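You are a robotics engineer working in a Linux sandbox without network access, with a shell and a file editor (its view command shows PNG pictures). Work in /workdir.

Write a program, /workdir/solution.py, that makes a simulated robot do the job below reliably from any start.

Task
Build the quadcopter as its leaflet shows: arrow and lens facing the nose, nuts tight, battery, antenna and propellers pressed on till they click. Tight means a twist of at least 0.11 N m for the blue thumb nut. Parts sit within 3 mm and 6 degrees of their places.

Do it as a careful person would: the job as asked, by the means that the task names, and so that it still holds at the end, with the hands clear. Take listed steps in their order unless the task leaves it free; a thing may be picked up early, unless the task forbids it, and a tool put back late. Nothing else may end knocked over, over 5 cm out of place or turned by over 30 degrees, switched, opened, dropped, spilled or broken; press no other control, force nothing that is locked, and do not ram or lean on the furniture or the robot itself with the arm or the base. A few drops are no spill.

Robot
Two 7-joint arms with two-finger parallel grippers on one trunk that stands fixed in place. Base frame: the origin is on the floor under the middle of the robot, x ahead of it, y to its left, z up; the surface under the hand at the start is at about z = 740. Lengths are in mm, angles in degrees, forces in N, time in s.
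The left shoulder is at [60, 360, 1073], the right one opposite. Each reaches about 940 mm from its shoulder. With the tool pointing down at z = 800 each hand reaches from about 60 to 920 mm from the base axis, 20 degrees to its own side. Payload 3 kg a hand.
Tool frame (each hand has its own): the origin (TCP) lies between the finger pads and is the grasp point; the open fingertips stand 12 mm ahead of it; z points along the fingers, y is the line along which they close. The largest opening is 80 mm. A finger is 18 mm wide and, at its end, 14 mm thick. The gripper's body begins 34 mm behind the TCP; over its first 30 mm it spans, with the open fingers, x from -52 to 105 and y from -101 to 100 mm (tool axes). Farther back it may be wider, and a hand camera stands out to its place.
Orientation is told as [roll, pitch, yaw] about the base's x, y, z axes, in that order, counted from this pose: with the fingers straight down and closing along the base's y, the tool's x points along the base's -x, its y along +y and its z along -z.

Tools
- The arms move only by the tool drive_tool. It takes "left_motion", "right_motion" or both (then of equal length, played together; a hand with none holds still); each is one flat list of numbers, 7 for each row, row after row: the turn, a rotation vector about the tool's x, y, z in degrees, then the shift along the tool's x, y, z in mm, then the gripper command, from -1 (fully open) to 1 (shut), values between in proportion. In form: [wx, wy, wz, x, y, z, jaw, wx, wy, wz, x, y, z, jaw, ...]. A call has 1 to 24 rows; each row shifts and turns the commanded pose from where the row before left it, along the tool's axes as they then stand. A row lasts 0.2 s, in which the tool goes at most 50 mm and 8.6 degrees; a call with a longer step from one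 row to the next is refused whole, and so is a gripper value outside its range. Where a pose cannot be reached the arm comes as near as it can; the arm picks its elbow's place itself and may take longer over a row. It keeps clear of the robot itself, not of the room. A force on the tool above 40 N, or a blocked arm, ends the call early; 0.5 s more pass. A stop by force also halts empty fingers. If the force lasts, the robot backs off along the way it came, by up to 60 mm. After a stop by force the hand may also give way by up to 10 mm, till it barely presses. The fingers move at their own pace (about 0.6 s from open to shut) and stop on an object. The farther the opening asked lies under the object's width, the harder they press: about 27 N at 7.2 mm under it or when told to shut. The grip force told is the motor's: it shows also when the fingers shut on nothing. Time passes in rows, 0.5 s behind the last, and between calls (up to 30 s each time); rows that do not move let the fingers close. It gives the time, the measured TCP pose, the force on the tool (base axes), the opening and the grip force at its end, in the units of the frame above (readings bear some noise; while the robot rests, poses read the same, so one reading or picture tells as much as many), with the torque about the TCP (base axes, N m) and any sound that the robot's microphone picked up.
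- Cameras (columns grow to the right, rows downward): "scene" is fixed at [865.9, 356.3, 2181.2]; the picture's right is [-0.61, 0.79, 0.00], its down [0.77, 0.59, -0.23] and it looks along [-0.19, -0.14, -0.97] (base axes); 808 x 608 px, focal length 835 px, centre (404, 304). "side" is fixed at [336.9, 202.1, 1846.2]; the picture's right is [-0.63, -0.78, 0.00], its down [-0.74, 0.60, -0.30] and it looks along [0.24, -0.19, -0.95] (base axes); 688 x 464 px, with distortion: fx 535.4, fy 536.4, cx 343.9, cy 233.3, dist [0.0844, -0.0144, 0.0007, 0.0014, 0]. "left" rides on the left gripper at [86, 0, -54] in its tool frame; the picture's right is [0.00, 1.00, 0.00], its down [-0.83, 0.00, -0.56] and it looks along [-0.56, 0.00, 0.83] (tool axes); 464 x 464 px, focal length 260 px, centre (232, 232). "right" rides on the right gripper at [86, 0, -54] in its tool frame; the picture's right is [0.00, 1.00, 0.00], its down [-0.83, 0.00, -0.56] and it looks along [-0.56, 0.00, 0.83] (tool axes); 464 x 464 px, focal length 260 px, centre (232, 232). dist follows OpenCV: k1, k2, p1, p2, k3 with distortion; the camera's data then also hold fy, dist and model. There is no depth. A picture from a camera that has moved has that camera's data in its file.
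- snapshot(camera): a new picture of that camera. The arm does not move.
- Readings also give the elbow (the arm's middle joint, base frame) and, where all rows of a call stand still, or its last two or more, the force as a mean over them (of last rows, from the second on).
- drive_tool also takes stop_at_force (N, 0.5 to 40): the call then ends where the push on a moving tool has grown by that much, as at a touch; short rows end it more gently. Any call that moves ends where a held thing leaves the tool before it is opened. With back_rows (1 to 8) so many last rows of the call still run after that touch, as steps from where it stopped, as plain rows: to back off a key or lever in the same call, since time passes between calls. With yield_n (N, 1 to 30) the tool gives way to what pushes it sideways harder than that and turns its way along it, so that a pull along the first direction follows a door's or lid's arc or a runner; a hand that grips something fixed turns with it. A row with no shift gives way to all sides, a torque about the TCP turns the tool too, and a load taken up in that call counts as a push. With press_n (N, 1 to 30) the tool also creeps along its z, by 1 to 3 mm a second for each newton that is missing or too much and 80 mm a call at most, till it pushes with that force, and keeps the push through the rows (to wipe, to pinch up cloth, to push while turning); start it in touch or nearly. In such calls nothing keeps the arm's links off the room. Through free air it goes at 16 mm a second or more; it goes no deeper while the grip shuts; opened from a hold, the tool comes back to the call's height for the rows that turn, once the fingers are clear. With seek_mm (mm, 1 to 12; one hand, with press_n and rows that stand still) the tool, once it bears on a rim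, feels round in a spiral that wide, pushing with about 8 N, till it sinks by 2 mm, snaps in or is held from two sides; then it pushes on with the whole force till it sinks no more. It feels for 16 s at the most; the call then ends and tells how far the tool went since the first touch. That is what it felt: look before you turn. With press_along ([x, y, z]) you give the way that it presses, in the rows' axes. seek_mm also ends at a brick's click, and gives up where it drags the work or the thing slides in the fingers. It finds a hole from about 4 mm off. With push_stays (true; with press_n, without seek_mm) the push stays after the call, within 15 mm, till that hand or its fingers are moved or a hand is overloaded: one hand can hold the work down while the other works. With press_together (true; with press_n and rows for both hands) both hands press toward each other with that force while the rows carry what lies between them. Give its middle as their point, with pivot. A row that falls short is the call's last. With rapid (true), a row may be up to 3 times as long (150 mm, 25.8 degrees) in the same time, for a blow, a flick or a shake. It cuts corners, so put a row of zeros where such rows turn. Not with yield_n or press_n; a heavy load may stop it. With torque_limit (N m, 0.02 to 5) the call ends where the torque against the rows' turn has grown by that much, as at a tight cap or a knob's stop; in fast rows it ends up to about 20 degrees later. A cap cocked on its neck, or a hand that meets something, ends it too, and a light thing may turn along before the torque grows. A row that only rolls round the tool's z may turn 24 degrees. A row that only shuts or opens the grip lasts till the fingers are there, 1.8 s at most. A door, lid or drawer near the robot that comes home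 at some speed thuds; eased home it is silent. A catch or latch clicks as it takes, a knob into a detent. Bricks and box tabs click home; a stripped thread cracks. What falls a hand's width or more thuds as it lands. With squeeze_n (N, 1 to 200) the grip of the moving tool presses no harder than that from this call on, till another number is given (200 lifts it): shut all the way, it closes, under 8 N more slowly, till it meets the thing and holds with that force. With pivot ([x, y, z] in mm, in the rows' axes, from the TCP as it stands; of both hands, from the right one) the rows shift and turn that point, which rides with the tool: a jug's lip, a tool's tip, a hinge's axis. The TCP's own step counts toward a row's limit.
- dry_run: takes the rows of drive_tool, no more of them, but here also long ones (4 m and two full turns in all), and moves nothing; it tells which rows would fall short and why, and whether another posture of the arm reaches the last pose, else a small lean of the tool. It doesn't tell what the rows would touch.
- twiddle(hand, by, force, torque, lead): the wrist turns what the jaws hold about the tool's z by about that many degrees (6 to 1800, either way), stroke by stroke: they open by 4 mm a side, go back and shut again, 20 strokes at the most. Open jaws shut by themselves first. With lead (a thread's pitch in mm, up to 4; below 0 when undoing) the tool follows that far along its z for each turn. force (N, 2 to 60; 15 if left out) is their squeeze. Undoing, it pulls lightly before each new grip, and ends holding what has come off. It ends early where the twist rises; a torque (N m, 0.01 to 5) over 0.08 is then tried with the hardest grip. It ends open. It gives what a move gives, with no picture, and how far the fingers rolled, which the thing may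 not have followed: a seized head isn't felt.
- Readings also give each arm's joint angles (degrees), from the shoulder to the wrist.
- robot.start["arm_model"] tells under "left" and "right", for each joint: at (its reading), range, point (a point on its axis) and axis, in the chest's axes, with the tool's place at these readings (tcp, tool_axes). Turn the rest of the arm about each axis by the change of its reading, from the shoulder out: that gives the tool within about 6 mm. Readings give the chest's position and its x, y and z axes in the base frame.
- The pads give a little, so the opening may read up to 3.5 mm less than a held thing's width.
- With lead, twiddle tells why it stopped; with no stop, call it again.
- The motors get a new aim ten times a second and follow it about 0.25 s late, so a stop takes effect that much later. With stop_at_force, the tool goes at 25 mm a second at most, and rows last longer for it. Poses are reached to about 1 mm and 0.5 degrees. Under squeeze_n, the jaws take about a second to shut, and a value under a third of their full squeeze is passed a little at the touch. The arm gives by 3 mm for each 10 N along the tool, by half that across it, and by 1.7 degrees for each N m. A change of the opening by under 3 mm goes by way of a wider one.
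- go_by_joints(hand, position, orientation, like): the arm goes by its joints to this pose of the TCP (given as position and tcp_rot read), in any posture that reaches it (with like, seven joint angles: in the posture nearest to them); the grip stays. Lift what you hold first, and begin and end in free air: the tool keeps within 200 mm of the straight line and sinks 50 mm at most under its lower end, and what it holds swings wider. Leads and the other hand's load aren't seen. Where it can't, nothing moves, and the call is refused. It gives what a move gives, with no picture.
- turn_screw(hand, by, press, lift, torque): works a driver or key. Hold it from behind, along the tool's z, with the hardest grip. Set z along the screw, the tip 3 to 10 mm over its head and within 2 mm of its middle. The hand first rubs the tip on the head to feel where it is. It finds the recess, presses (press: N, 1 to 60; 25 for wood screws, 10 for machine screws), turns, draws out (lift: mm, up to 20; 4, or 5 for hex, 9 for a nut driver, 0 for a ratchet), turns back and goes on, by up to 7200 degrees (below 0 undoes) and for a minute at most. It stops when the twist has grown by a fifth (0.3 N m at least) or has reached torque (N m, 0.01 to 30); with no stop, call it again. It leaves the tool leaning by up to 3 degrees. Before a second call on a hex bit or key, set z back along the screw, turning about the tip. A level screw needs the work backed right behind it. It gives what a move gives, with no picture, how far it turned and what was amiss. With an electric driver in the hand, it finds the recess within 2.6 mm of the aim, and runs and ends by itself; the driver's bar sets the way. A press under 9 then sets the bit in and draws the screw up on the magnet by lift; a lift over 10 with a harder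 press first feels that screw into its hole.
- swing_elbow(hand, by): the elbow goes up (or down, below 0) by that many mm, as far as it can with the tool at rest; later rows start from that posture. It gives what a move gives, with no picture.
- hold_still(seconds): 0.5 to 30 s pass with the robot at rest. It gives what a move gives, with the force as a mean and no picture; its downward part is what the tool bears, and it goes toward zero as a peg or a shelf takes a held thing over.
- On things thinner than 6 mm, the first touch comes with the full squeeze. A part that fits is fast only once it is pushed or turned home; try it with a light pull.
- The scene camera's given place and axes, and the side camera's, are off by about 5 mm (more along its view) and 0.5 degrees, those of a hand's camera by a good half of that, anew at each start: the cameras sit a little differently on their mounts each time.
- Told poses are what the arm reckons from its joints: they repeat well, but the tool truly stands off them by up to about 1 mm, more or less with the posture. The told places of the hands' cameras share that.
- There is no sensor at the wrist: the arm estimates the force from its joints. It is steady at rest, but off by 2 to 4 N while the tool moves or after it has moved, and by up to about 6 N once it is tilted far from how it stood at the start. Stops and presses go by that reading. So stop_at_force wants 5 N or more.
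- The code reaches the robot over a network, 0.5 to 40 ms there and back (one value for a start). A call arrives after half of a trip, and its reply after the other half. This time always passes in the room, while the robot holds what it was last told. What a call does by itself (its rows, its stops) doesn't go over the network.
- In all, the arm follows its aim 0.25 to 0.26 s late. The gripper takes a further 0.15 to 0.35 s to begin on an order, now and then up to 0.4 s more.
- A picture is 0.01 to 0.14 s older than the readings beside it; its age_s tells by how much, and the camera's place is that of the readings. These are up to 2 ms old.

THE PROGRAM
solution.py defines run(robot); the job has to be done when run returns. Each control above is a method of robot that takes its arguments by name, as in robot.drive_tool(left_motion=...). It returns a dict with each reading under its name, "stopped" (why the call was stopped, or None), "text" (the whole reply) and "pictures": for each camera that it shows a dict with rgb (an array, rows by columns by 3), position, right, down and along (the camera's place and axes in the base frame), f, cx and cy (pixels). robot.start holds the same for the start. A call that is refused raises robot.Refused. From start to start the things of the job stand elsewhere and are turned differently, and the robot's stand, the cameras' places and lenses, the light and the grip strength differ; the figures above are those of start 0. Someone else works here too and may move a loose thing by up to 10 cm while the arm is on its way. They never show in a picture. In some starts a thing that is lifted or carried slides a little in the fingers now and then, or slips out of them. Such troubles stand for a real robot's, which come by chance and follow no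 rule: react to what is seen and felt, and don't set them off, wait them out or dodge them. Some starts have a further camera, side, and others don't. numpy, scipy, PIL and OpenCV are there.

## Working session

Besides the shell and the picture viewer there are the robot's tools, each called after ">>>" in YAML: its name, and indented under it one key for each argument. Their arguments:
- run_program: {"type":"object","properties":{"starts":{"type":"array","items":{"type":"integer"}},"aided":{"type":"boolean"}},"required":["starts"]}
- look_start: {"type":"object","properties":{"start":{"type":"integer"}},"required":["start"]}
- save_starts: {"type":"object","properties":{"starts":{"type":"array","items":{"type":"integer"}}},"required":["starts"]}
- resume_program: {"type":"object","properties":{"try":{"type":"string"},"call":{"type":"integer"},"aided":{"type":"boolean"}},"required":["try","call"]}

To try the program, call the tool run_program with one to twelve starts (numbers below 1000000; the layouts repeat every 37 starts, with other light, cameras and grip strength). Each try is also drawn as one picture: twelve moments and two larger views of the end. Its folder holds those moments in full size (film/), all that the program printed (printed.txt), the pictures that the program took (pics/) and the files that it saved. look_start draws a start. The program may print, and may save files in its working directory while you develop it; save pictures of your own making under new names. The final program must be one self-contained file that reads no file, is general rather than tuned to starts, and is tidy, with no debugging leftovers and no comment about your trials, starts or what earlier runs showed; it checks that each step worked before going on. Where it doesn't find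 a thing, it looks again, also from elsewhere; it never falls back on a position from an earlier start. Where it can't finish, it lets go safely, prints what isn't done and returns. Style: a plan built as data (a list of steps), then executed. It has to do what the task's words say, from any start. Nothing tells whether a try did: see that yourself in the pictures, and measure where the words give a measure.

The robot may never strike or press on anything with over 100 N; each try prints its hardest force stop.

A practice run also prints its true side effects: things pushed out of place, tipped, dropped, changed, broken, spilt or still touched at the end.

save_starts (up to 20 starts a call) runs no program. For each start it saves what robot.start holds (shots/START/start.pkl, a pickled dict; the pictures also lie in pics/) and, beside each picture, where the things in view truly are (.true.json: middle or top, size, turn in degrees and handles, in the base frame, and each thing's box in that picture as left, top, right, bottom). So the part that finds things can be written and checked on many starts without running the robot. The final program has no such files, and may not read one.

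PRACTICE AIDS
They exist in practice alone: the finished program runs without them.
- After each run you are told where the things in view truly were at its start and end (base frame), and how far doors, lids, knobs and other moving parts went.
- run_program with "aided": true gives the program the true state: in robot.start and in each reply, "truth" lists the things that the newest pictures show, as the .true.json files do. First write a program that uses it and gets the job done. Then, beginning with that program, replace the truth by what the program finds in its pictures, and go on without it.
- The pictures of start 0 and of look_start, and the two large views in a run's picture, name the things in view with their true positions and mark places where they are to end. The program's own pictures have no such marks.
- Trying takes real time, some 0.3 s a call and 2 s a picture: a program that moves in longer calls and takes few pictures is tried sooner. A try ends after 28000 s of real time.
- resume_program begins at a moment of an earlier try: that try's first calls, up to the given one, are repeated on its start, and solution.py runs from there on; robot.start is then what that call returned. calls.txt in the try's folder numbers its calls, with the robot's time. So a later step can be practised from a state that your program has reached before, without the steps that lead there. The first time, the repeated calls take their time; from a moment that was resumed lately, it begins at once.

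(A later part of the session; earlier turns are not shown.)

```bash
cd /workdir && cat src/h_moves.py
```

```text
# ---------------------------------------------------------------- finding, taking and setting down parts

Grasp = collections.namedtuple('Grasp', 'hand on_part width opening swing cost')
Push = collections.namedtuple('Push', 'hand start opening way ends cost')
HOPELESS = 200
SLIDES = (0, 0, 0), (0, 3, 0), (0, 7, 0), (3, 0, 0), (-3, 0, 0), (0, 0, 5), (0, 0, -5), (0, 2, 12), (0, 2, -12)


def together(hands, goals):
    """Moves both hands at once."""
    paths = [hand.poses([goal]) for hand, goal in zip(hands, goals)]
    count = max(map(len, paths)) + 2
    paths = [path + path[-1:] * (count - len(path)) for path in paths]
    for first in range(0, count, 24):
        reply = hands[0].robot.drive_tool(**{hand.name + '_motion': hand.rows(path[first:first + 24])
                                             for hand, path in zip(hands, paths)})
        for hand, path in zip(hands, paths):
            hand.read(reply)
            hand.aim = hand.tcp if hand.halted(path[:first + 24][-1]) else path[:first + 24][-1]
        if reply['stopped']:
            return


def bites(kind, T, width):
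    """Whether both pads come well down the part's sides with the tool at pose T on it."""
    x, y, z = apply(inv(T), kind.top - (0, 0, 3)).T
    between = y[(np.abs(x) < 9) & (z < np.minimum(12.5, 18 - np.abs(x)))]
    return len(between) > 0 and np.ptp(between) > width - 4.5


@functools.cache
def holds(kind, any_way):
    """The tool's poses on a part: upright ones, those that serve to stand a toppled one up, or all.

    Each comes with a cost, the width there, the width that the open fingers must clear, and the swing by which
    the part falls in line with fingers that are skew or off its middle as they shut. The cheapest comes first."""
    skews, leans = (0,), [(0 if kind is kind.upright else 44, 0)]
    if any_way:
        leans = list(itertools.product((0, 10, -10, 20, -20, 30, -30, 38, 45), (0, 7, -7)))
        most = 0 if kind.period == ROUND else 60 if 'propeller' in kind.name else 30
        skews = range(-most, most + 1, 15)
    turns, found = range(0, 360, ROUND if kind.period == ROUND else 180), []
    for grip, turn, skew, (pitch, roll) in itertools.product(kind.grips + any_way * kind.spare, turns, skews, leans):
        x, y, z, yaw, width = grip
        T = backed(tool(x, y, z - 8, yaw + turn + skew, pitch, roll), 8)
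        T = raised(T, z - 12.5 + max(abs(pitch) - 25, 0) / 30 - apply(T, finger_points(width + 10))[:, 2].min())
        points = apply(inv(T), kind.top)
        between = points[(np.abs(points[:, 0]) < 11) & (points[:, 2] < 15), 1]
        span = max(width, 2 * np.abs(between).max(initial=0) * bool(skew))
        swing = flat(x, y, 0, skew) @ flat(-x, -y, 0)
        cost = (abs(pitch) + 4 * abs(roll) + 2 * abs(skew)) / 8 + 3 * (grip not in kind.grips)
        if roll and not bites(kind, inv(swing) @ T, width):
            continue
        if span < 71 and (any_way or T[:3, 2] @ kind.rest[:3, 2] < 0):
            found.append((cost + 6 * bool(skew), T, width, span, swing))
        if span < 56 and any_way and roll == x == y == 0 and kind.shape.high[2] < 30:
            found += [(cost + 8, shifted(T, by), width, 70, shifted(swing, by))
                      for by in np.outer(BOTH, T[:3, 1]) * (70 - span) / 2]
    return sorted(found, key=lambda hold: hold[0])


def most_upright(kind, on_part):
    """The most upright pose in which a hand that holds a part at `on_part` can set it down at the origin."""
    rests = [tool(0, 0, 0, 0, pitch) @ inv(on_part) for pitch in range(-44, 47, 2)]
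    gripper = np.vstack([finger_points(40), BODY_POINTS[BODY_POINTS[:, 2] > -55] + (0, 0, 7)])
    points = np.vstack([kind.shape.points[::8], apply(on_part, gripper)])
    rests = [shifted(T, (*-T[:2, 3], -apply(T, points)[:, 2].min())) for T in rests]
    return min(rests, key=lambda T: tilt_of(T) + apply(T, kind.top.mean(0))[2])


@functools.cache
def pinches(kind, up):
    """Holds on a part that lies askew, in whose axes `up` points up; those that set it upright cost less."""
    up, found = unit(np.array(up)), []
    axes = [axis for axis in (*np.eye(3), unit(np.cross(up, (1e-6, 0, 1)))) if abs(axis @ up) < 0.4]
    for axis, sense, lean in itertools.product(axes, BOTH, (0, 18, -18, 33, -33, 47, -47)):
        axes, ahead = np.eye(4), unit(np.cross(up, sense * axis))
        axes[:3, :3] = np.array([ahead, sense * axis, np.cross(ahead, sense * axis)]).T
        axes = axes @ pose(rot=(0, lean, 0))
        points = apply(inv(axes), kind.shape.points)
        stations = np.arange(points[:, 0].min() + 7, points[:, 0].max() - 3, 7)
        for along, bite in itertools.product(stations, (8, 13, 19, 25)):
            band = points[np.abs(points[:, 0] - along) < 9]
            tip = band[:, 2].min(initial=1e3) + bite
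            x, y, z = band[band[:, 2] < tip].T
            if len(y) == 0 or not 4 < np.ptp(y) < 66:
                continue
            sides = [np.c_[x, z][touch & (z > tip - 21)] for touch in (y < y.min() + 0.8, y > y.max() - 0.8)]
            if min(map(len, sides)) == 0:
                continue
            low, high = np.max([side.min(0) for side in sides], 0), np.min([side.max(0) for side in sides], 0)
            if (high > low).all() and abs((low + high)[0] / 2 - along) < 5 and low[1] < tip - 4:
                T = axes @ pose((along, (y.min() + y.max()) / 2, tip - 12.5))
                rest = most_upright(kind, T)
                cost = (4 + abs(lean) / 16 + abs(along - points[:, 0].mean()) / 20 + 20 / (tip - low[1])
                        + np.interp(tilt_of(rest), (0, 15, 50, 180), (0, 2, 20, 40))
                        + apply(rest, kind.shape.points)[:, 2].min() / 2)
                found.append((cost, T, np.ptp(y), np.ptp(y), np.eye(4)))
    return sorted(found + holds(kind, True), key=lambda hold: hold[0])


def beside(part):
    """Poses and openings at which the side of a finger stands next to the part, and the way that it then faces."""
    for yaw, pitch in itertools.product(range(0, 360, 10), (0, 15, -15, 30, -30, 38, 45)):
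        T = backed(tool(0, 0, 6, 0, pitch), 8)
        T = raised(T, 2 - apply(T, FINGER_POINTS)[:, 2].min())
        axes = flat(*part.T[:2, 3], TABLE, yaw)
        x, y, z = apply(inv(axes) @ part.T, part.kind.top).T
        for along, sense in itertools.product(np.linspace(x.min(), x.max(), 9)[1:-1], BOTH):
            band = np.abs(x - along + (z - 6) * np.tan(np.radians(pitch))) < 14 / np.cos(np.radians(pitch))
            for opening, face in ((0, 14), (80, -40), (80, 54)) * bool(band.any()):
                aside = sense * ((sense * y[band]).min() - 7 - face)
                yield axes @ shifted(T, (along, aside, 0)), opening, sense * axes[:3, 1]


def pushed(part, pushes, friction):
    """About where the part comes to lie after each of some pushes of one length; points are complex numbers here."""
    plane, shape = np.array([1, 1j, 0]), part.kind.shape
    normals, foot = (shape.left + shape.right) @ plane, shape.points[shape.points[:, 2] < 1] @ plane
    rim = np.flatnonzero((np.abs(normals) > 0.5) & (shape.points[:, 2] < 10))
    rim, middle, spread = rim[::len(rim) // 200 + 1], foot.mean(), 2 * foot.var()
    tips, sides, ways = (np.array([(apply(push.start, (0, 0, 8)), push.start[:3, 1], unit(push.way))
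                                   for push in pushes]) @ plane).T
    fingers = np.array([[push.opening / 2 + 7] for push in pushes])
    turns = np.full(len(pushes), part.T[:3, 0] @ plane)
    places = part.T[:3, 3] @ plane + turns * middle
    for gone in np.arange(0, np.linalg.norm(pushes[0].way), 2):
        arms = np.outer(turns, shape.points[rim] @ plane - middle)
        seen = (arms + (places - tips - gone * ways)[:, None]) / sides[:, None]
        touch = (np.abs(seen.imag) < 9) & (np.abs(np.abs(seen.real) - fingers) < 7)
        arm = (arms * touch).sum(1) / np.maximum(touch.sum(1), 1)
        normal = -np.exp(1j * np.angle(turns * (touch @ normals[rim])))
        sticking = ways - 1j * arm * (ways * arm.conj()).imag / (spread + np.abs(arm) ** 2)
        force = normal * np.exp(1j * np.clip(np.angle(sticking / normal), -friction, friction))
        spin = (force * arm.conj()).imag / spread
        give = np.maximum(((force + 1j * spin * arm) / normal).real, 0.5)
        size = 2.1 * touch.any(1) * np.maximum((ways / normal).real, 0) / give
        places, turns = places + size * force, turns * np.exp(1j * size * spin)
    return [flat(place.real, place.imag, TABLE, np.angle(turn, deg=True))
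            for place, turn in zip(places - turns * middle, turns)]


class Handler:
    """Both hands at the bench; one works while the other is parked."""

    def __init__(self, robot):
        self.hands = [Hand(robot, 'left'), Hand(robot, 'right')]
        self.bench = Bench()
        self.site, self.surveys, self.setbacks, self.in_doubt = None, 0, 0, False

    # ---- moving about

    def travel(self, hand, goal, lowest=100):
        """Takes the hand to the goal on the lowest way that is clear."""
        for other in self.hands:
            if other is not hand:
                self.park(other)
        self.follow(hand, goal, lowest)

    def park(self, hand):
        if np.linalg.norm((hand.parking - hand.tcp)[:3, 3]) > 20:
            self.follow(hand, hand.parking, 160)
            if abs(hand.reply[hand.name + '_joint angles'][2]) > 100:
                hand.unwind()

    def follow(self, hand, goal, lowest):
        """Takes the hand to the goal, anew from where it is if the arm falls short."""
        for _ in range(3):
            corners, risky = self.route(hand, goal, lowest)
            done = hand.go(*corners, still=2, **({'stop_at_force': 10} if risky else {}))
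            hand.aim = hand.tcp
            if done or np.linalg.norm((goal - hand.tcp)[:3, 3]) < 8:
                return
            if hand.reply['stopped']:
                raise Blocked(f'the {hand.name} hand was stopped on its way: {hand.reply["stopped"]}')
            note('SHORT', brief(hand), hand.reply[hand.name + '_joint angles'], offset_of(goal @ DOWN))
            if 'stretched' not in hand.reply['text']:
                hand.unwind()
        raise Setback(f'the {hand.name} hand falls short of its goal')

    def route(self, hand, goal, lowest):
        """The corners of the best way to the goal, and whether it may come into things."""
        room = self.bench.room(hand.held)
        load = apply(hand.in_hand, hand.held.kind.shape.points[::6]) if hand.held else np.zeros((0, 3))
        opening, home, best = max(hand.width, hand.opening), np.array([420, 100 * hand.side, 0]), None
        for detour, height in itertools.product((0, 120, 240), (40, 70, 100, 130, 170, 220, 280, 340)):
            ends = [backed(T, max(TABLE + max(height, lowest) - T[2, 3], 0) / -T[2, 2]) for T in (hand.aim, goal)]
            inner = [shifted(T, detour * (T[0, 3] > 520) * unit((home - T[:3, 3]) * (1, 1, 0))) for T in ends]
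            corners = [ends[0], *inner, ends[1], goal]
            poses = hand.poses(corners, 12)
            across = [T for T in poses if min(np.linalg.norm((T - end)[:2, 3]) for end in ends) > 30
                      and T[2, 3] > min(end[2, 3] for end in ends) - 1] or poses[-1:]
            depths = room.depth(poses, opening, load)
            depth = depths.max() - max(depths[0], depths[-1])
            stretches = [hand.stretch(T) for T in poses]
            cost = (20 * depth + room.depth(across, opening, load, wide=True).max() + (height + detour) / 30
                    + room.cramping(hand, across) / 3 + max(300 - min(stretches), 0) / 4
                    + np.interp(max(stretches), (700, 712, 800), (0, 24, 2000)))
            if best is None or cost < best[0]:
                best = cost, corners, depth > 2 or depths.max() - depths[0] > 6
        _, corners, risky = best
        return [T for T, before in zip(corners, [hand.aim] + corners) if not np.allclose(T, before)] or [goal], risky

    # ---- looking

    def look(self, hand):
        view = hand.look()
        if hand.held:
            self.check_load(hand, view)
        return view

    def survey(self):
        """Pairs of views of the whole table from both hands, from other places each time."""
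        back, aside = ((0, 0), (30, 70), (15, -70))[self.surveys % 3]
        self.surveys += 1
        for hand in self.hands:
            hand.opening = 80.0
            if hand.tcp[2, 3] < TABLE + 200:
                self.park(hand)
        together(self.hands, [raised(hand.aim, max(TABLE + 345 - hand.aim[2, 3], 0)) for hand in self.hands])
        pairs = []
        for x, pitch, *ys in ((420, 20, 420, -140), (420, 20, 140, -420), (625, 10, 140, -420), (625, 10, 420, -140)):
            views = []
            for half in (-25, 25):
                eyes = [tool(x - back, y + aside + half, TABLE + 420, 0, pitch) for y in ys]
                together(self.hands, [T @ pose(-hand.camera.nominal[:3, 3]) for hand, T in zip(self.hands, eyes)])
                views.append([hand.look() for hand in self.hands])
            pairs += zip(*views)
        return pairs

    def calibrate(self, hand, part):
        """Finds the error of the hand camera's mount from views of a large part with the wrist turned three ways."""
        room, views = self.bench.room(), []
        inwards = unit((hand.shoulder - part.T[:3, 3]) * (1, 1, 0))
        for turn, height in ((75, 95), (0, 150), (-75, 95)):
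            places = [shifted(tool(*part.T[:2, 3], TABLE + height, hand.bearing(part.T[:3, 3]) + turn * hand.side),
                              back * (inwards + (0, 0, 0.3))) for back in range(0, 300, 20)]
            self.travel(hand, next(T for T in places if hand.reaches(T) and room.depth([T], 80, wide=True)[0] == 0))
            views.append(hand.look())
        self.find_near(part, views, least=0.18)
        return calibrate(part.kind.shape, part.T, views)

    def explore(self, step):
        """Finds the furniture and all parts, and calibrates the cameras."""
        pairs = self.survey()
        views = [view for pair in pairs for view in pair]
        for hand in self.hands:
            balance([view for view in views if view.camera is hand.camera])
        found = search(KINDS['frame'], Mosaic(views, *TABLE_TOP), least=0.18)
        if not found:
            raise Setback('the frame is not to be seen')
        frame = found[0]
        self.bench.loose = [frame]
        self.bench.furniture = furniture(pairs, relief_of(found))
        for hand in self.hands[::-1]:
            frame.T, support = self.calibrate(hand, frame)
            if support < 0.4:
                hand.camera.error = np.eye(4)
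                raise Setback(f'the {hand.name} camera could not be calibrated')
        self.bench.loose = []
        self.take_stock(pairs)

    def take_stock(self, pairs):
        """Finds the loose parts and the furniture in a survey's views, which it gives."""
        bench = self.bench
        views = [view for pair in pairs for view in pair]
< truncated lines 269-383 >
..., 30, 60, 100)]
                least += 10 * max(room.depth([G], shut)[0] for shut in np.arange(width, span + 1, 20))
                jostles = not np.allclose(swing, np.eye(4)) and room.near.at(apply(T @ swing, part.kind.top)).any()
                least += room.cramping(hand, way) / 3 + 12 * jostles
                for spare in (14, 8):
                    opening = min(span + spare, 80)
                    cost = (least + (14 - spare) / 3 + 10 * (1 + failures) * room.depth(way, opening).max()
                            + min(room.depth(way, opening, wide=True).max(), 40) / 10)
                    found.append(Grasp(hand, on_part, width, opening, swing, cost))
                    bound = min(bound, cost + 4)
        return sorted(found, key=lambda grasp: grasp.cost)

    def pushes(self, part, bound):
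        """The pushes that the hands can give the part with the side of a finger, and that cost less than the bound."""
        whole, room, options = self.bench.room(), self.bench.room(part), []
        for (G, opening, way), hand in itertools.product(beside(part), self.hands):
            approach = [backed(G, by) for by in (0, 35, 100)]
            if hand.reaches(G) and hand.reaches(approach[-1]):
                cost = (tilt_of(G @ DOWN) / 16 + self.strain(hand, G) / 2 + 10 * whole.depth(approach, opening).max()
                        + 8 * part.failures(inv(part.T) @ G))
                if cost < bound:
                    cost += room.cramping(hand, approach) / 3
                    cost += min(room.depth(approach, opening, wide=True).max(), 40) / 10
                    options += [Push(hand, G, opening, apply(flat(0, 0, 0, turn), way), None, cost)
                                for turn in (0, 35, -35)]
        for length in (20, 35, 50, 75):
            options = [push._replace(way=length * unit(push.way), cost=push.cost + 0.7) for push in options]
            outcomes = zip(*[options and pushed(part, options, friction) for friction in (0.7, 0.4, 1.1)])
            options = [push._replace(ends=ends) for push, ends in zip(options, outcomes)
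                       if push.hand.reaches(shifted(push.start, push.way))
                       and not room.near.at(apply(ends[0], part.kind.top)).any()]
            yield from (push for push in options if np.abs(offset_of(inv(part.T) @ push.ends[0])).max() > 8)

    def best_push(self, part, bound):
        """The push after which the part would be easiest to take, if both together cost less than the bound."""
        room, best, seen = self.bench.room(part), None, set()
        for push in sorted(self.pushes(part, bound - 8), key=lambda push: push.cost):
            end = tuple(np.rint(np.r_[push.ends[0][:2, 3] / 20, yaw_of(push.ends[0]) % part.kind.period / 15]))
            away = max(T[0, 3] for T in push.ends) - part.T[0, 3]
            cost = push.cost + 4 + max(away / 20, away / 2 * (part.T[0, 3] > 800))
            if end in seen or cost > bound:
                continue
            depth = room.depth([shifted(push.start, share * push.way) for share in (0, 0.3, 0.65, 1)], push.opening)
            if depth.max() < depth[0] + 0.5:
                seen.add(end)
                for T, turn in zip(push.ends, (0, -8, 8)):
                    if cost < bound:
                        most = min(3 * (bound - cost), HOPELESS)
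                        after = self.grasps(part, T @ flat(0, 0, 0, turn), room=room, bound=most)
                        cost += min([grasp.cost for grasp in after] + [HOPELESS]) / 3
                if cost < bound:
                    best, bound = push._replace(cost=cost), cost
        return best

    # ---- taking and setting down

    def approach(self, hand, part, on_part, opening):
        """Brings the fingers down to a pose on a loose part, watching it on the way; gives that pose."""
        hand.opening, planned, views = opening, part.T, []
        part.failed.append(on_part)
        for distance in (100, 40):
            if not views:
                self.travel(hand, backed(part.T @ on_part, distance))
            elif not hand.go(backed(part.T @ on_part, distance), step=20, stop_at_force=14) and hand.reply['stopped']:
                hand.go(backed(hand.aim, 40), step=15)
                raise Blocked(f'the hand met something over the {part.kind.name}')
            views.append(hand.look())
            if not self.sight(part, views):
                self.seek_loose(hand, part)
                raise Setback(f'the {part.kind.name} is not where it was')
            if np.abs(offset_of(inv(planned) @ part.T)).max() > 7:
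                raise Setback(f'the {part.kind.name} has moved')
        G = part.T @ on_part
        hand.go(backed(G, 8), step=8, still=0, stop_at_force=7) and hand.go(G, step=2.5, stop_at_force=7)
        note('down', offset_of(inv(part.T @ on_part) @ hand.tcp), hand.force, hand.reply['stopped'])
        if apply(inv(G), hand.tcp[:3, 3])[2] < -2.5:
            hand.go(backed(G, 60), step=15)
            raise Blocked(f'a finger came down on something beside the {part.kind.name}')
        return G

    def push(self, part, push):
        """Pushes a part with the side of a finger, and looks where it has come to lie."""
        hand = push.hand
        note('push', part.kind.name, hand.name, offset_of(push.start @ DOWN), push.opening, push.way, offset_of(inv(part.T) @ push.ends[0]), push.cost)
        G = self.approach(hand, part, inv(part.T) @ push.start, push.opening)
        hand.go(shifted(G, push.way), step=4, stop_at_force=8)
        note('pushed', (hand.tcp - G)[:3, 3], hand.force, hand.reply['stopped'])
        clear = shifted(hand.aim, -6 * unit(push.way))
        hand.go(clear, backed(clear, 70), step=10)
        part.T = push.ends[0]
        self.seek_loose(hand, part)
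        if part not in self.bench.loose:
            raise Setback(f'the {part.kind.name} is not to be seen after a push')

    def take(self, part, grasp):
        hand, on_part = grasp.hand, grasp.on_part
        G, part.fallen = self.approach(hand, part, on_part, grasp.opening), askew(part.T)
        hand.set_jaws(0)
        note('shut', hand.width, grasp.width, hand.force)
        skew = yaw_of(grasp.swing)
        if not grasp.width - 4.5 < hand.width < (grasp.opening - 5 if skew else grasp.width + 3):
            hand.set_jaws(grasp.opening)
            hand.go(backed(G, 60), step=15)
            raise Setback(f'the fingers missed the {part.kind.name}')
        view, options = hand.look(), []
        middle, across = apply(on_part, (0, 0, 8)), hand.tcp[:3, 1]
        for share, slid in itertools.product(np.linspace(0, 1, 6), (0, 5, -5)) if skew else ((0, 0),):
            T = part.T @ pose(middle, (0, 0, -share * skew)) @ pose(-middle) @ grasp.swing
            T = shifted(T, across * (across @ (hand.tcp - G)[:3, 3]) + slid * unit(hand.tcp[:3, 0] * (1, 1, 0)))
            slack = 0.5 + abs(skew) / 15, 0.5 + abs(skew) / 15, 0.4, 0.7 if on_part[2, 1] ** 2 < 1e-3 else 5, 0.2, 3
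            slack = (1.5, 1.5, 1.5, 5, 5, 5) if askew(T) else slack
            options += [(T, 0.35), part.kind.fit(T, [view], slack, self.bench.around(part))]
        note('held', [(offset_of(inv(part.T) @ T), s, offset_of(inv(T) @ hand.tcp @ DOWN)) for T, s in [max(options, key=lambda o: o[1])]][0])
        part.T = max(options, key=lambda option: option[1])[0]
        hand.held, hand.in_hand, hand.grip_width, hand.balks = part, inv(hand.tcp) @ part.T, hand.width, 0
        hand.grip_outline = Outline(part.kind.shape, part.T, view, self.bench.around(part)).learn(part.T)
        part.failed.pop()
        hand.go(raised(hand.aim, 12), step=6, still=0)

    def check_load(self, hand, view):
        """Follows the held part in the fingers by the edges that it showed when taken, and hides it in the view."""
        part = hand.held
        if hand.width < hand.grip_width - 4:
            raise Setback(f'the {part.kind.name} slipped out')
        expected, outline = hand.tcp @ hand.in_hand, hand.grip_outline.in_view(view)
        if len(outline.points) > 15:
            options, slack = [], (2, 0.5, 3, 1, 4, 0.01 if part.kind.period == ROUND else 2)
            for x, z, pitch in SLIDES:
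                T = hand.tcp @ pose((x, 0, z), (0, pitch, 0)) @ hand.in_hand
                for reach in (2, 1.5) if not options else (7, 4, 2.5, 1.5):
                    T = align([outline], T, expected, slack, reach)
                options.append((outline.support(T).mean() - 0.04 * bool(options), T))
            support, T = max(options, key=lambda option: option[0])
            shift = np.linalg.norm(outline.project(T)[0] - outline.project(expected)[0], axis=1).mean()
            note('load', offset_of(inv(expected) @ T), support, shift, len(outline.points))
            if support > 0.4 and shift > 0.45:
                note('SLID', offset_of(inv(hand.tcp) @ T @ inv(hand.in_hand)))
                hand.in_hand = inv(hand.tcp) @ T
        part.T = hand.tcp @ hand.in_hand
        view.hidden.append(part.thing)

    def let_go(self, hand, rise=45):
        part, hand.held = hand.held, None
        part.T = hand.tcp @ hand.in_hand
        hand.set_jaws(hand.grip_width + 9)
        hand.go(backed(hand.aim, 15), step=5, still=0)
        hand.go(backed(hand.aim, rise - 15), step=15)
        return part

    def set_down(self, hand, T):
        """Lays the held part on the table at pose T."""
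        self.travel(hand, raised(T @ inv(hand.in_hand), 22), 40)
        self.look(hand)
        G = T @ inv(hand.in_hand)
        hand.go(raised(G, 6), step=8, still=0, stop_at_force=7) and hand.go(raised(G, -1.3), step=1.2, stop_at_force=6)
        note('touch', offset_of(inv(T) @ hand.tcp @ hand.in_hand), hand.force, hand.reply['stopped'])
        if (hand.tcp - G)[2, 3] > 4 + 6 * hand.held.fallen + 2 * hand.balks ** 2:
            hand.balks += 1
            self.bench.furniture.add(apply(raised(T, 10), hand.held.kind.top))
            hand.go(raised(G, 60), step=12)
            raise Blocked(f'something lies where the {hand.held.kind.name} was to be laid')
        part = self.let_go(hand, 70)
        part.T, part.failed = levelled(part.T), []
        if askew(T):
            self.seek_loose(hand, part, fallen=True)
        elif not self.sight(part, [hand.look()]):
            self.seek_loose(hand, part)
            raise Setback(f'the {part.kind.name} did not stay where it was laid')

    def free_place(self, hand, goals=None):
        """A pose on the table for the held part, clear of all else and of the drone's site, and easy to reach again."""
        part, on_part, room = hand.held, inv(hand.in_hand), self.bench.room(hand.held)
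        rest = most_upright(part.kind, on_part) if part.fallen else np.eye(4)
        space = Relief(room.near.heights).add(apply(self.site, DRONE.top)).distances()
        options = np.array(list(itertools.product(range(280, 720, 20), range(-440, 441, 20), range(0, 360, 30))), float)
        points = apply(rest, part.kind.top[::len(part.kind.top) // 40])
        clearance = np.zeros(len(options))
        for yaw in range(0, 360, 30):
            rows = options[:, 2] == yaw
            clearance[rows] = space.at(options[rows, None, :2] + turned(points[:, :2], yaw)).min(1)
        to_site = np.linalg.norm(options[:, :2] - self.site[:2, 3], axis=1)
        from_here = np.linalg.norm(options[:, :2] - part.T[:2, 3], axis=1)
        costs = (np.maximum(60 - clearance, 0) / 5 + from_here / 200 + to_site / 150
                 + np.abs(wrap(options[:, 2] - yaw_of(part.T @ inv(rest)))) / 180
                 + 1e3 * ((clearance < 8) | (to_site < 160 * (part.kind.name == 'antenna'))))
        best, tried = None, 0
        for index in np.argsort(costs):
            if best and (costs[index] > best[0] or tried > 400) or costs[index] > 1e3:
                break
            T = flat(*options[index, :2], TABLE, options[index, 2]) @ rest
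            G = T @ on_part
            if hand.reaches(G) and hand.reaches(backed(G, 100)):
                again = self.grasps(part, T, None if askew(T) else goals or [T], room, HOPELESS)
                tried += 1 + 9 * askew(T)
                cost = (costs[index] + 10 * room.depth([G, backed(G, 40)], hand.grip_width + 9).max()
                        + (room.cramping(hand, [G]) + 2 * self.strain(hand, G) + (again[0].cost if again else 99)) / 3)
                if best is None or cost < best[0]:
                    best = cost, T
        note('place', part.kind.name, best and (best[0], offset_of(best[1]), offset_of(best[1] @ on_part @ DOWN)), tried)
        return best[1] if best else levelled(part.T @ inv(rest)) @ rest

    def shift(self, part, goals=None):
        """Moves a part, taken in any way, to a free place; an awkward one is first pushed to lie better."""
        for tries_left in (3, 2, 1, 0):
            options = self.grasps(part, part.T)
            cost = min([grasp.cost for grasp in options] + [HOPELESS])
            awkward = not askew(part.T) and cost > (16 if part.kind is part.kind.upright else 50)
            push = tries_left and awkward and self.best_push(part, cost)
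            if not push:
                break
            self.push(part, push)
        if not options or options[0].cost > HOPELESS * max(self.setbacks - 2, 1):
            raise Setback(f'the {part.kind.name} is out of reach')
        grasp = options[0]
        note('shift', part.kind.name, grasp.hand.name, offset_of(grasp.on_part @ DOWN), yaw_of(grasp.swing), grasp.cost)
        self.take(part, grasp)
        self.set_down(grasp.hand, self.free_place(grasp.hand, goals))

    def stand_up(self, hand):
        """Sets the toppled part that the hand holds on its foot."""
        part, rest = hand.held, hand.held.kind.rest
        part.kind, part.T, part.failed, hand.in_hand = part.kind.upright, part.T @ rest, [], hand.in_hand @ rest
        hand.grip_outline.refer_to(rest)
        self.set_down(hand, self.free_place(hand))

    def set_upright(self):
        """Moves each part that lies askew to a free place, again and again till it stands upright."""
        for part in list(self.bench.loose):
            for tries_left in range(5, -1, -1):
                if part in self.bench.loose and askew(part.T):
                    if not tries_left:
                        raise Setback(f'the {part.kind.name} does not come upright')
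                    self.shift(part)

    def free_hands(self):
        """After a setback, lays down what a hand still holds, or looks for what has slipped out of it."""
        for hand in self.hands:
            part = hand.held
            if part:
                hand.set_jaws(0)
                part.T = levelled(hand.tcp @ hand.in_hand)
                if hand.width > hand.grip_width - 4:
                    self.set_down(hand, self.free_place(hand))
                else:
                    hand.held, hand.opening = None, 50
                    self.seek_loose(hand, part, fallen=True)
```

```bash
cd /workdir && cat src/i_job.py
```

```text
# ---------------------------------------------------------------- the job

PITCH, RUN_DOWN = 0.8, 2070


def snapped(hand):
    return any(word in sound for sound in hand.heard for word in ('snap', 'click'))


def sits(part, support, least):
    """Whether a part of the drone is seen at its seat."""
    return len(support) > 10 and support.mean() > least and np.linalg.norm(part.misfit[:3]) < 2.5


class Job(Handler):
    def choose_site(self, frame):
        """A pose for the frame, in easy reach of both hands, with as few parts as can be in the drone's way."""
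        places = grid(np.arange(370.0, 620, 10), np.arange(-180.0, 181, 10)).reshape(-1, 3)[:, :2]
        elbow_room = np.min([np.linalg.norm(places - hand.shoulder[:2], axis=1) for hand in self.hands], 0)
        awkward = np.linalg.norm((places - (450, 0)) * (1, 1.3), axis=1) / 120
        awkward += np.interp(elbow_room, (440, 460, 510), (20, 1.2, 0))
        outline, feet = DRONE.top[::60, :2], DRONE.top[np.abs(DRONE.top[:, :2]).max(1) < 95][::40, :2]
        fixed = self.bench.furniture.distances()
        tall = Relief(self.bench.furniture.heights > 35).distances().at(places)
        loose = [(part, relief_of([part]).distances()) for part in self.bench.loose if part is not frame]
        options = []
        for yaw in range(0, 180, 10):
            gap = fixed.at(places[:, None] + turned(feet, yaw)).min(1)
            cost = awkward + np.maximum(230 - tall, 0) / 5 + np.maximum(32 - gap, 0)
            for part, distance in loose:
                gap = distance.at(places[:, None] + turned(outline, yaw)).min(1)
                if part.kind.name == 'antenna':
                    gap = np.minimum(gap, distance.at(places) - 115)
                cost += (gap < 30) * (2 if part.kind.name == 'antenna' else 1) + np.maximum(55 - gap, 0) / 100
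            options += [(cost.min(), flat(*places[cost.argmin()], TABLE, yaw + turn)) for turn in (0, 180)]
        best = min(cost for cost, _ in options)
        return [T for cost, T in sorted(options, key=lambda option: option[0]) if cost < best + 0.4]

    def make_room(self, part, T):
        """Moves loose parts out of the way of a part that is to go to pose T."""
        needed = Relief().add(apply(T, part.kind.top)).grown(26)
        for other in list(self.bench.loose):
            close = other.kind.name == 'antenna' and np.linalg.norm((other.T - self.site)[:2, 3]) < 140
            if other is not part and (close or needed.at(apply(other.T, other.kind.top)).any()):
                self.shift(other)

    def fetch(self, part, goals=None):
        """Takes the part properly, so that it can be put at one of the goals; gives the hand and that goal's index."""
        def arrival(hand, G, width):
            depths = [room.depth([G], width + 9, wide=wide)[0] for wide in (False, True)]
            return 10 * depths[0] + min(depths[1], 40) / 20 + self.strain(hand, G) if hand.reaches(G) else np.inf
        for _ in range(3):
            room, ends = self.bench.room(part), goals or [part.T]
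            easiest = min(arrival(hand, goal @ on_part, width) for hand in self.hands for goal in goals
                          for _, on_part, width, *_ in holds(part.kind, False)) if goals else 0
            options = [(grasp.cost + (arrival(grasp.hand, goal @ grasp.on_part, grasp.width) if goals else 0),
                        grasp, index)
                       for grasp in self.grasps(part, part.T, ends, room)[:12] for index, goal in enumerate(ends)]
            cost, grasp, index = min(options, key=lambda option: option[0], default=(np.inf, None, None))
            note('fetch', part.kind.name, part.T[:2, 3], cost, easiest, grasp and (grasp.cost, grasp.hand.name))
            if cost < easiest + 21:
                self.take(part, grasp)
                return grasp.hand, index
            self.shift(part, goals)
        raise Setback(f'no good grasp for the {part.kind.name}')

    def lay_out(self, step):
        """Moves the frame to where both hands can work all round it."""
        frame = self.loose_part(KINDS[step.kind], np.eye(4))
        sites = self.choose_site(frame)
        ways = [(grasp.cost + np.abs(yaw_of(inv(frame.T) @ T)) / 180 + rank / 10, grasp, T)
                for grasp in self.grasps(frame, frame.T)[:30] for rank, T in enumerate(sites)
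                if grasp.hand.reaches(T @ inv(grasp.swing) @ grasp.on_part)]
        if not ways:
            raise Setback('the frame is out of reach')
        _, grasp, self.site = min(ways, key=lambda way: way[0])
        note('site', offset_of(self.site), grasp.hand.name, offset_of(grasp.on_part @ DOWN), grasp.cost)
        self.make_room(frame, self.site)
        self.take(frame, grasp)
        self.set_down(grasp.hand, self.site)
        self.site = frame.T
        self.bench.loose.remove(frame)
        self.bench.built[step.name] = frame

    # ---- watching the drone

    def sight_drone(self, views):
        """Refines the poses of the drone's parts; gives the supports of their edges, or None if the drone has moved."""
        parts = list(self.bench.built.values())
        before = [part.T for part in parts]
        supports = fit_together(parts, views)
        note('drone', offset_of(inv(before[0]) @ parts[0].T), np.concatenate(supports).mean(), np.array([s.mean() if len(s) else -1 for s in supports]))
        if np.concatenate([[0], *supports]).mean() > 0.45:
            self.site = parts[0].T
            return dict(zip(self.bench.built, supports))
        for part, T in zip(parts, before):
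            part.T = T
        return None

    def view_drone(self, hand, base, place):
        """Looks at the drone with the tool at a place on one of its parts, and follows it where it has moved."""
        for _ in range(3):
            if np.abs(offset_of(inv(base.T @ place) @ hand.tcp)).max() > 3:
                self.travel(hand, base.T @ place, 40)
            view = self.look(hand)
            supports = self.sight_drone([view])
            if supports:
                return view, supports
            drone = self.bench.drone()
            if any(self.find_near(drone, views) for views in self.views_of(hand, drone.T[:3, 3])):
                self.bench.move_drone(drone.T)
        raise Setback('the drone is not to be found')

    # ---- putting parts on

    def line_up(self, hand, goal):
        """Brings the held part to the goal from above, making up for the arm's own small miss."""
        aim = wanted = goal @ inv(hand.in_hand)
        for attempt in range(5):
            hand.go(raised(aim, 5), aim, step=3)
            miss = apply(inv(goal) @ hand.tcp @ hand.in_hand, hand.held.kind.holes) - hand.held.kind.holes
            note('line', offset_of(inv(goal) @ hand.tcp @ hand.in_hand))
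            if np.linalg.norm(miss[:, :2], axis=1).max() < 0.3 + 0.05 * attempt:
                break
            aim = aim @ pose(*np.split(offset_of(inv(hand.tcp) @ wanted) * (1 if attempt == 0 else 0.7), 2))

    def lower(self, hand, goal):
        """Lowers the held part to a little beyond the goal, or till it bears."""
        start, total = hand.aim, (hand.tcp @ hand.in_hand - goal)[2, 3] + 2
        depths = np.r_[np.arange(1, min(7, total)), np.arange(7, total - 8, 3), np.arange(max(total - 8, 7), total)]
        hand.drive([raised(start, -depth) for depth in (*depths, total, total)], stop_at_force=9)
        note('lower', offset_of(inv(goal) @ hand.tcp @ hand.in_hand), hand.force, bool(hand.reply['stopped']), hand.heard)

    def insert(self, step, short):
        """Fetches the step's part and lowers it till it is at most `short` over its seat; gives the hand."""
        kind, base = KINDS[step.kind], self.bench.built[step.base]
        part = self.loose_part(kind, base.T @ step.seat)
        if part.kind is not kind:
            self.stand_up(self.fetch(part)[0])
        self.make_room(part, base.T @ step.seat)
        hand, index = self.fetch(part, [base.T @ step.seat @ twin for twin in kind.twins])
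        seat = step.seat @ kind.twins[index]
        for aside in ((0, 0), (0, 0), (0.8, 0), (-0.8, 0), (0, 0.8), (0, -0.8)):
            first, _ = self.view_drone(hand, base, raised(seat, kind.entry + 38) @ inv(hand.in_hand))
            hand.go(raised(base.T @ seat, kind.entry + 5) @ inv(hand.in_hand), step=8)
            if not self.sight_drone([first, self.look(hand)]):
                continue
            goal, hand.heard = base.T @ seat, []
            self.line_up(hand, goal @ pose((*aside, kind.entry + 2.5)))
            for _ in range(3):
                self.lower(hand, goal)
                if not short < (hand.tcp @ hand.in_hand - goal)[2, 3] < kind.entry - 1:
                    break
            self.look(hand)
            if (part.T - goal)[2, 3] < short:
                return hand
            hand.go(raised(hand.aim, (goal - part.T)[2, 3] + kind.entry + 8), step=5)
        part.failed.append(inv(hand.in_hand))
        raise Blocked(f'the {step.name} does not go on')

    def leave(self, hand, step):
        """Lets go of the part and checks that it sits right; one that has been made fast need not show as clearly."""
        part, base = self.let_go(hand), self.bench.built[step.base]
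        part.T, part.base, part.seat = base.T @ step.seat, base, step.seat
        self.bench.loose.remove(part)
        self.bench.built[step.name] = part
        for turn in (0, -60 * np.sign(hand.spin(hand.aim))):
            support = self.view_drone(hand, base, inv(base.T) @ hand.aim @ flat(0, 0, 0, -turn))[1][step.name]
            note('RESULT', step.name, part.misfit, support.mean(), len(support))
            if sits(part, support, 0.4 if step.action == 'lay' else 0.15):
                return
        self.bench.loose.append(self.bench.built.pop(step.name))
        raise Setback(f'the {step.name} does not sit right')

    def lay(self, step):
        self.leave(self.insert(step, 2), step)

    def click(self, step):
        hand = self.insert(step, 3.5)
        for _ in range(5):
            if not snapped(hand):
                hand.go(raised(hand.aim, -1.2), step=1)
                note('press', offset_of(inv(self.bench.built[step.base].T @ step.seat) @ hand.tcp @ hand.in_hand), hand.force, hand.heard)
        if not snapped(hand):
            hand.go(raised(hand.aim, hand.held.kind.entry + 12), step=4)
            raise Setback(f'the {step.name} does not click')
        self.leave(hand, step)

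    def screw(self, step):
        """Runs a nut down to just over its seat; drawn tight alone, it would tip the canopy."""
        hand = self.insert(step, 6)
        left = RUN_DOWN
        while True:
            stroke = min(left, hand.spin(hand.aim) + 140)
            hand.roll(stroke)
            left -= stroke
            if left < 1:
                break
            hand.set_jaws(27)
            hand.roll(hand.spin(hand.aim) - 140)
            hand.go(hand.aim @ pose((0, 0, stroke * PITCH / 360)), still=0)
            hand.set_jaws(0)
        self.leave(hand, step)

    def wring(self, hand, nut):
        """Gives a nut one stroke with the hardest grip; tells how far it went before the fingers slipped on it.

        The fingers bear down on it, which keeps the drone from turning along; once they slip, they slide down."""
        hand.opening, yaw = 27, hand.bearing(nut.T[:3, 3]) - 45 * hand.side + 130
        self.view_drone(hand, nut, inv(nut.T) @ tool(*nut.T[:2, 3], nut.T[2, 3] + 55, yaw))
        grip = tool(*nut.T[:2, 3], nut.T[2, 3] + 20.3, yaw)
        hand.go(raised(grip, 8), step=12, still=0)
        hand.go(grip, step=3)
        hand.go(shifted(grip, (grip - hand.tcp)[:3, 3]))
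        hand.set_jaws(0)
        hand.go(raised(hand.aim, -2.5))
        gripped, height, angle = hand.width > 15, hand.tcp[2, 3], 0
        note('loaded', nut.misfit, offset_of(inv(nut.T) @ hand.tcp @ DOWN), hand.force, hand.width, hand.reply[hand.name + '_gripper_force'])
        while gripped and angle < 240:
            hand.roll(60, step=10)
            note('turned', angle, height - hand.tcp[2, 3] - (angle + 60) * PITCH / 360, hand.force, hand.heard)
            if height - hand.tcp[2, 3] > (angle + 60) * PITCH / 360 + 0.5:
                break
            angle += 60
        hand.set_jaws(27)
        hand.go(raised(hand.aim, 37), step=12)
        if not gripped:
            raise Setback('the fingers missed the nut')
        return angle

    def tighten(self, step):
        """Turns a nut on till the hardest grip slips on it at once, which takes about 0.15 N m."""
        nut = self.bench.built[step.name]
        hand = self.nearest_hand(nut.T)
        if not any(self.wring(hand, nut) == 0 and nut.misfit[2] < 0.8 for _ in range(6)):
            raise Setback(f'the {step.name} does not come tight')

    def inspect(self, step):
        """Looks at the whole drone from two sides; a part that has come off is pressed on anew."""
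        pressed = {earlier.name: earlier for earlier in PLAN if earlier.action == 'click'}
        for name, earlier in pressed.items():
            if name not in self.bench.built:
                self.click(earlier)
        frame, hand = self.bench.built['frame'], self.nearest_hand(self.site)
        views = [self.view_drone(hand, frame, inv(frame.T) @ self.lookout(hand, frame.T[:3, 3], 150, turn))[0]
                 for turn in (0, 90 * hand.side)]
        supports = self.sight_drone(views) or {}
        amiss = [name for name, part in self.bench.built.items()
                 if part.base and len(supports.get(name, ())) > 30 and not sits(part, supports[name], 0.2)]
        for name in pressed.keys() & amiss:
            del self.bench.built[name]
        if amiss:
            raise Setback('not at its place: ' + ', '.join(amiss))

    # ---- running the plan

    def attempt(self, action, *arguments):
        """Runs an action with free hands, again after each setback; tells whether it worked."""
        self.setbacks = 0
        while self.setbacks < 12:
            try:
                self.free_hands()
                action(*arguments)
                return True
            except Exception as setback:
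                note('', isinstance(setback, Setback) or 'SETBACK ' + traceback.format_exc()[-900:])
                print('Setback:', setback)
                note('SETBACK', setback)
                self.setbacks += 1
                self.in_doubt = isinstance(setback, Blocked) or self.setbacks % 2 == 0
        return False

    def perform(self, step):
        """Does a step of the plan; first stands up what has fallen and, when in doubt, looks the table over."""
        self.set_upright()
        if self.in_doubt and self.site is not None:
            self.take_stock(self.survey())
        self.in_doubt = False
        getattr(self, step.action)(step)

    def withdraw(self):
        for hand in self.hands:
            self.park(hand)

    def execute(self, plan):
        """Runs the steps in their order and takes the hands away, empty; gives the steps that are not done."""
        left = list(plan)
        while left and self.attempt(self.perform, left[0]):
            left.pop(0)
        self.attempt(self.withdraw)
        return left


def run(robot):
    left = Job(robot).execute(PLAN)
    if left:
        print('Not done:', ', '.join(f'{step.action} {step.name}' for step in left))
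    else:
        print('The quadcopter is built.')
```

```bash
cd /workdir && cat tmp/t31.py tmp/common.py; cat runs/044_start31/pics/007_left.json; head -40 runs/044_start31/calls.txt | cut -c1-200; grep -n "def camera_solids" -A16 src/b_parts.py
```

```text
exec(open('/workdir/tmp/lib.py').read())
import types
def mkjob(run,call):
    st=recstate(run,call); job=Job(types.SimpleNamespace(start=st['start'])); b=job.bench
    b.furniture=Relief(st['furn']); b.loose=[Part(KINDS[k] if '*' not in k else KINDS[k[:-1]].toppled[0],T) for k,T in st['loose']]
    b.built={n:Part(KINDS[k],T) for n,k,T in st['built']}; job.site=st['site']; return job
def draw(job,Gs=(),opening=25,c=None,S=3,half=330):
    R=job.bench.furniture; H=R.heights; room=job.bench.room()
    im=cv2.applyColorMap(np.clip(H*2,0,255).astype(np.uint8),cv2.COLORMAP_JET)[...,::-1].copy(); im[H==0]=255
    im=cv2.resize(im,None,fx=S,fy=S,interpolation=cv2.INTER_NEAREST)
    def px(p): return ((p[:,:2]-R.LOW)/R.CELL*S+S/2)[:,::-1].astype(int)
    for q in job.bench.parts():
        for p in px(apply(q.T,q.kind.top)): cv2.circle(im,tuple(p.tolist()),1,(0,160,0),-1)
    for G in Gs:
      for pts,rel in ((BODY_POINTS,room.far),(finger_points(opening),room.near)):
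        P=apply(G,pts); d=rel.depth(P)
        for p,q in zip(px(P),d): cv2.circle(im,tuple(p.tolist()),2,(255,0,255) if q>0 else (0,0,0),-1)
    c=px(np.array([c]))[0]; return np.ascontiguousarray(cv2.getRectSubPix(im,(2*half,2*half),tuple(map(float,c)))[::-1,::-1])
import sys,time,json,pickle,glob; sys.path.insert(0,'/workdir')
from dev import loaddb,sheet
TRUE={'carbon frame':('frame',-90,(-2,0,0)),'silver motor arm':('silver arm',0,(0.5,0,0)),'red motor arm':('red arm',0,(0.5,0,0)),'green power board':('power board',90,(0,0,0)),
 'blue flight controller':('flight controller',-90,(0,0,0)),'green canopy':('canopy',90,(0,0,0)),'white camera':('camera',-90,(-3.5,0,0)),'yellow banded battery':('battery',90,(0,0,0)),
 'blue thumb nut':('nut',0,(0,0,0)),'orange propeller':('orange propeller',90,(0,0,0)),'green propeller':('green propeller',90,(0,0,0))}
def truth(s):
    return [(TRUE[t['name']][0],flat(*t['centre'][:2],740,t['yaw']+TRUE[t['name']][1])@pose(TRUE[t['name']][2])) for t in json.load(open(f'/workdir/shots/{s}/pics/000_scene.true.json'))['things']]
{"position": [419.8, 444.3, 1159.9], "right": [-0.0057, 1.0, -0.0016], "down": [0.9695, 0.0059, 0.2451], "along": [0.2451, -0.0001, -0.9695], "f": 259.9, "cx": 232.0, "cy": 232.0, "age_s": 0.025}1 1.6 s drive_tool
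2 4.3 s drive_tool
3 4.3 s snapshot
4 4.4 s snapshot
5 5.7 s drive_tool
6 5.7 s snapshot
7 5.8 s snapshot
8 8.3 s drive_tool
9 8.3 s snapshot
10 8.4 s snapshot
11 9.7 s drive_tool
12 9.8 s snapshot
13 9.8 s snapshot
14 11.7 s drive_tool
15 11.8 s snapshot
16 11.8 s snapshot
17 13.2 s drive_tool
18 13.2 s snapshot
19 13.2 s snapshot
20 15.4 s drive_tool
21 15.4 s snapshot
22 15.4 s snapshot
23 16.8 s drive_tool
24 16.8 s snapshot
25 16.8 s snapshot
26 30.9 s drive_tool
27 34.1 s drive_tool
28 34.1 s snapshot
29 37.4 s drive_tool
30 37.4 s snapshot
31 40.7 s drive_tool
32 40.7 s snapshot
33 46.7 s drive_tool
34 51.8 s drive_tool
35 51.8 s snapshot
36 55.1 s drive_tool
37 55.1 s snapshot
38 58.5 s drive_tool
39 58.5 s snapshot
40 93.4 s drive_tool
59:def camera_solids():
60-    lens, _ = lathe(BLACK, [(6.85, 10.8), (6.85, 17.2), (5.85, 18.2)])
61-    return [prism(WHITE, rect(21.7, 21.7, 2), 0, 27.2), (lens[:, [2, 0, 1]] + (0, 0, 18), BLACK)]
62-
63-
64-def canopy_solids():
65-    return [prism(MINT, rect(108, 26, 9), 0, 14.9), prism(MINT, rect(73.6, 44, 7.7), 0, 14.9),
66-            *walls(MINT, 65, 37, 3, 59, 31, 14.9, 19.9), *[decal(HOLE, circle(2.85, s * STUD), 14.9) for s in BOTH],
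67-            *[decal((190, 145, 50), rect(3, 12, 0, s * 8), 14.9) for s in BOTH]]
68-
69-
70-def nut_solids():
71-    return [lathe(BLUE, [(9.15, 2.6), (9.15, 11.7)], n=24), lathe(BLUE, [(6, 0), (6, 2.6)]),
72-            decal(HOLE, circle(2.6), 11.7)]
73-
74-
75-def battery_solids():
```

```bash
cd /workdir && sed -n 262,386p src/h_moves.py
```

```text
        self.bench.loose = []
        self.take_stock(pairs)

    def take_stock(self, pairs):
        """Finds the loose parts and the furniture in a survey's views, which it gives."""
        bench = self.bench
        views = [view for pair in pairs for view in pair]
        if bench.built and self.find_near(drone := bench.drone(), best_views(views, self.site[:3, 3])):
            bench.move_drone(drone.T)
        mosaic, known, bench.loose = Mosaic(views, *TABLE_TOP), bench.loose, []
        for kind in KINDS.values():
            wanted = kind.count - sum(part.kind is kind for part in bench.built.values())
            if wanted:
                bench.loose += search(kind, mosaic, bench.parts(), wanted, missed=bench.missed)
        for earlier in known:
            alike = [part for part in bench.parts() if part.kind.name == earlier.kind.name]
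            same = [part for part in alike if np.linalg.norm((part.T - earlier.T)[:2, 3]) < 12]
            if same:
                same[0].failed = earlier.failed
            elif len(alike) < earlier.kind.upright.count:
                bench.loose.append(earlier)
        bench.furniture = furniture(pairs, relief_of(bench.parts()))
        return views

    def find_near(self, part, views, taken=(), **options):
        """Searches the views for a part round its last known place, apart from the taken ones; tells if it is there."""
        found = search(part.kind.upright, mosaic_round(views, part.T), taken, **options)
        if found:
            part.kind, part.T = found[0].kind, found[0].T
        return bool(found)

    def sight(self, part, views):
        """Refines a loose part's pose from close views; tells whether it lies where it was thought to."""
        slack = (4, 4, 4, 6, 6, 6) if askew(part.T) else (6, 6, 0.45, 0.15, 0.15, 10)
        prior = part.T if askew(part.T) else levelled(part.T)
        T, support = part.kind.fit(part.T, views, slack, self.bench.around(part), prior=prior)
        last = Outline(part.kind.shape, T, views[-1], self.bench.around(part)).support(T)
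        note('sight', part.kind.name, offset_of(inv(part.T) @ T), support, last.mean())
        if len(last) < 10 or min(support, last.mean()) < (0.35 if askew(part.T) else 0.45):
            return False
        part.T, part.sighted = T, True
        return True

    def views_of(self, hand, point):
        """Gives more and more views of a point's surroundings, from above and then from other sides."""
        views = []
        for height, turn in ((190, 0), (230, 60), (230, -60)):
            self.travel(hand, self.lookout(hand, point, height, turn))
            views.append(self.look(hand))
            yield views

    def seek_loose(self, hand, part, fallen=False):
        """Finds a loose part again, however it lies, or else strikes it off, so that the whole table is searched."""
        others, kind = self.bench.parts(part), part.kind.upright
        taken = [other for other in others if other.kind.name == kind.name or other not in self.bench.loose]
        for views in self.views_of(hand, part.T[:3, 3]):
            if (kind.toppled or not fallen) and self.find_near(part, views, taken, least=0.55):
                return
        if fallen or part.sighted or askew(part.T):
            score, T = tumbled(kind, mosaic_round(views, part.T), others, self.bench.furniture)
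            if score > 0.38:
                part.kind, part.T = kind, T if askew(T) else levelled(T)
                return
        self.bench.loose.remove(part)
        self.bench.missed.append(part)

    def loose_part(self, kind, near):
        """The loose part of this kind that lies nearest to a pose."""
        def known():
            return [part for part in self.bench.loose if part.kind.upright is kind]
        if not known():
            views = self.take_stock(self.survey())
        missed = sorted((part for part in self.bench.missed if part.kind.upright is kind),
                        key=lambda part: part.sighted)
        if missed and not known():
            score, T = tumbled(kind, mosaic_round(views, missed[-1].T, 230), self.bench.parts(), self.bench.furniture)
            if score > 0.2:
                self.bench.loose.append(Part(kind, T))
                self.seek_loose(self.nearest_hand(T), self.bench.loose[-1], fallen=True)
                self.bench.furniture.heights *= Relief().add(apply(T, kind.shape.points)).grown(20).heights == 0
                self.set_upright()
        if not known():
            raise Setback(f'no {kind.name} is to be seen')
        return min(known(), key=lambda part: np.linalg.norm((part.T - near)[:2, 3]) + 100 * len(part.failed))

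    def nearest_hand(self, T):
        return min(self.hands, key=lambda hand: np.linalg.norm((hand.tcp - T)[:2, 3]))

    def lookout(self, hand, point, height, turn):
        """A clear pose within reach from which the hand's camera sees the surroundings of the point."""
        room = self.bench.room(hand.held)
        yaw = hand.bearing(point) + turn
        inwards = unit((hand.shoulder - point) * (1, 1, 0))
        above = flat(*point[:2], TABLE + height, yaw) @ pose((30, 0, 0)) @ DOWN
        places = [shifted(above, back * (inwards + (0, 0, 0.6))) for back in range(0, 300, 20)]
        return next((T for T in places if hand.reaches(T) and room.depth([T], 80, wide=True)[0] == 0), places[-1])

    # ---- choosing a grasp

    def strain(self, hand, G):
        """What it costs to have the hand at pose G, near the ends of its reach or across the other hand's side."""
        spin = np.interp(abs(hand.spin(G)), (0, 150, 170), (0, 1, 4))
        stretch = np.interp(hand.stretch(G), (600, 690, 710), (0, 2, 9))
        fold = np.interp(min(hand.stretch(G), hand.stretch(backed(G, 100))), (200, 260, 350), (12, 4, 0))
        return spin + stretch + max(spin - 1, 0) * max(stretch - 2, 0) + fold + max(-hand.side * G[1, 3], 0) / 50

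    def grasps(self, part, T, goals=None, room=None, bound=np.inf):
        """The ways to take the part from pose T, best first: proper ones that also reach a goal, or else any."""
        room, found = room or self.bench.room(part), []
        among = pinches(part.kind, tuple(T[2, :3].round(2))) if askew(T) else holds(part.kind, not goals)
        for (effort, on_part, width, span, swing), hand in itertools.product(among, self.hands):
            if effort > bound:
                break
            G = T @ on_part
            if not (hand.reaches(G) and hand.reaches(backed(G, 100))):
                continue
            if goals and not any(hand.reaches(goal @ on_part) for goal in goals):
                continue
            failures = part.failures(on_part)
            least = effort + 8 * failures + self.strain(hand, G)
            if least < bound and least + 10 * room.depth([G], min(span + 8, 80))[0] < bound + 30:
                way = [backed(G, by) for by in (0, 30, 60, 100)]
                least += 10 * max(room.depth([G], shut)[0] for shut in np.arange(width, span + 1, 20))
                jostles = not np.allclose(swing, np.eye(4)) and room.near.at(apply(T @ swing, part.kind.top)).any()
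                least += room.cramping(hand, way) / 3 + 12 * jostles
```

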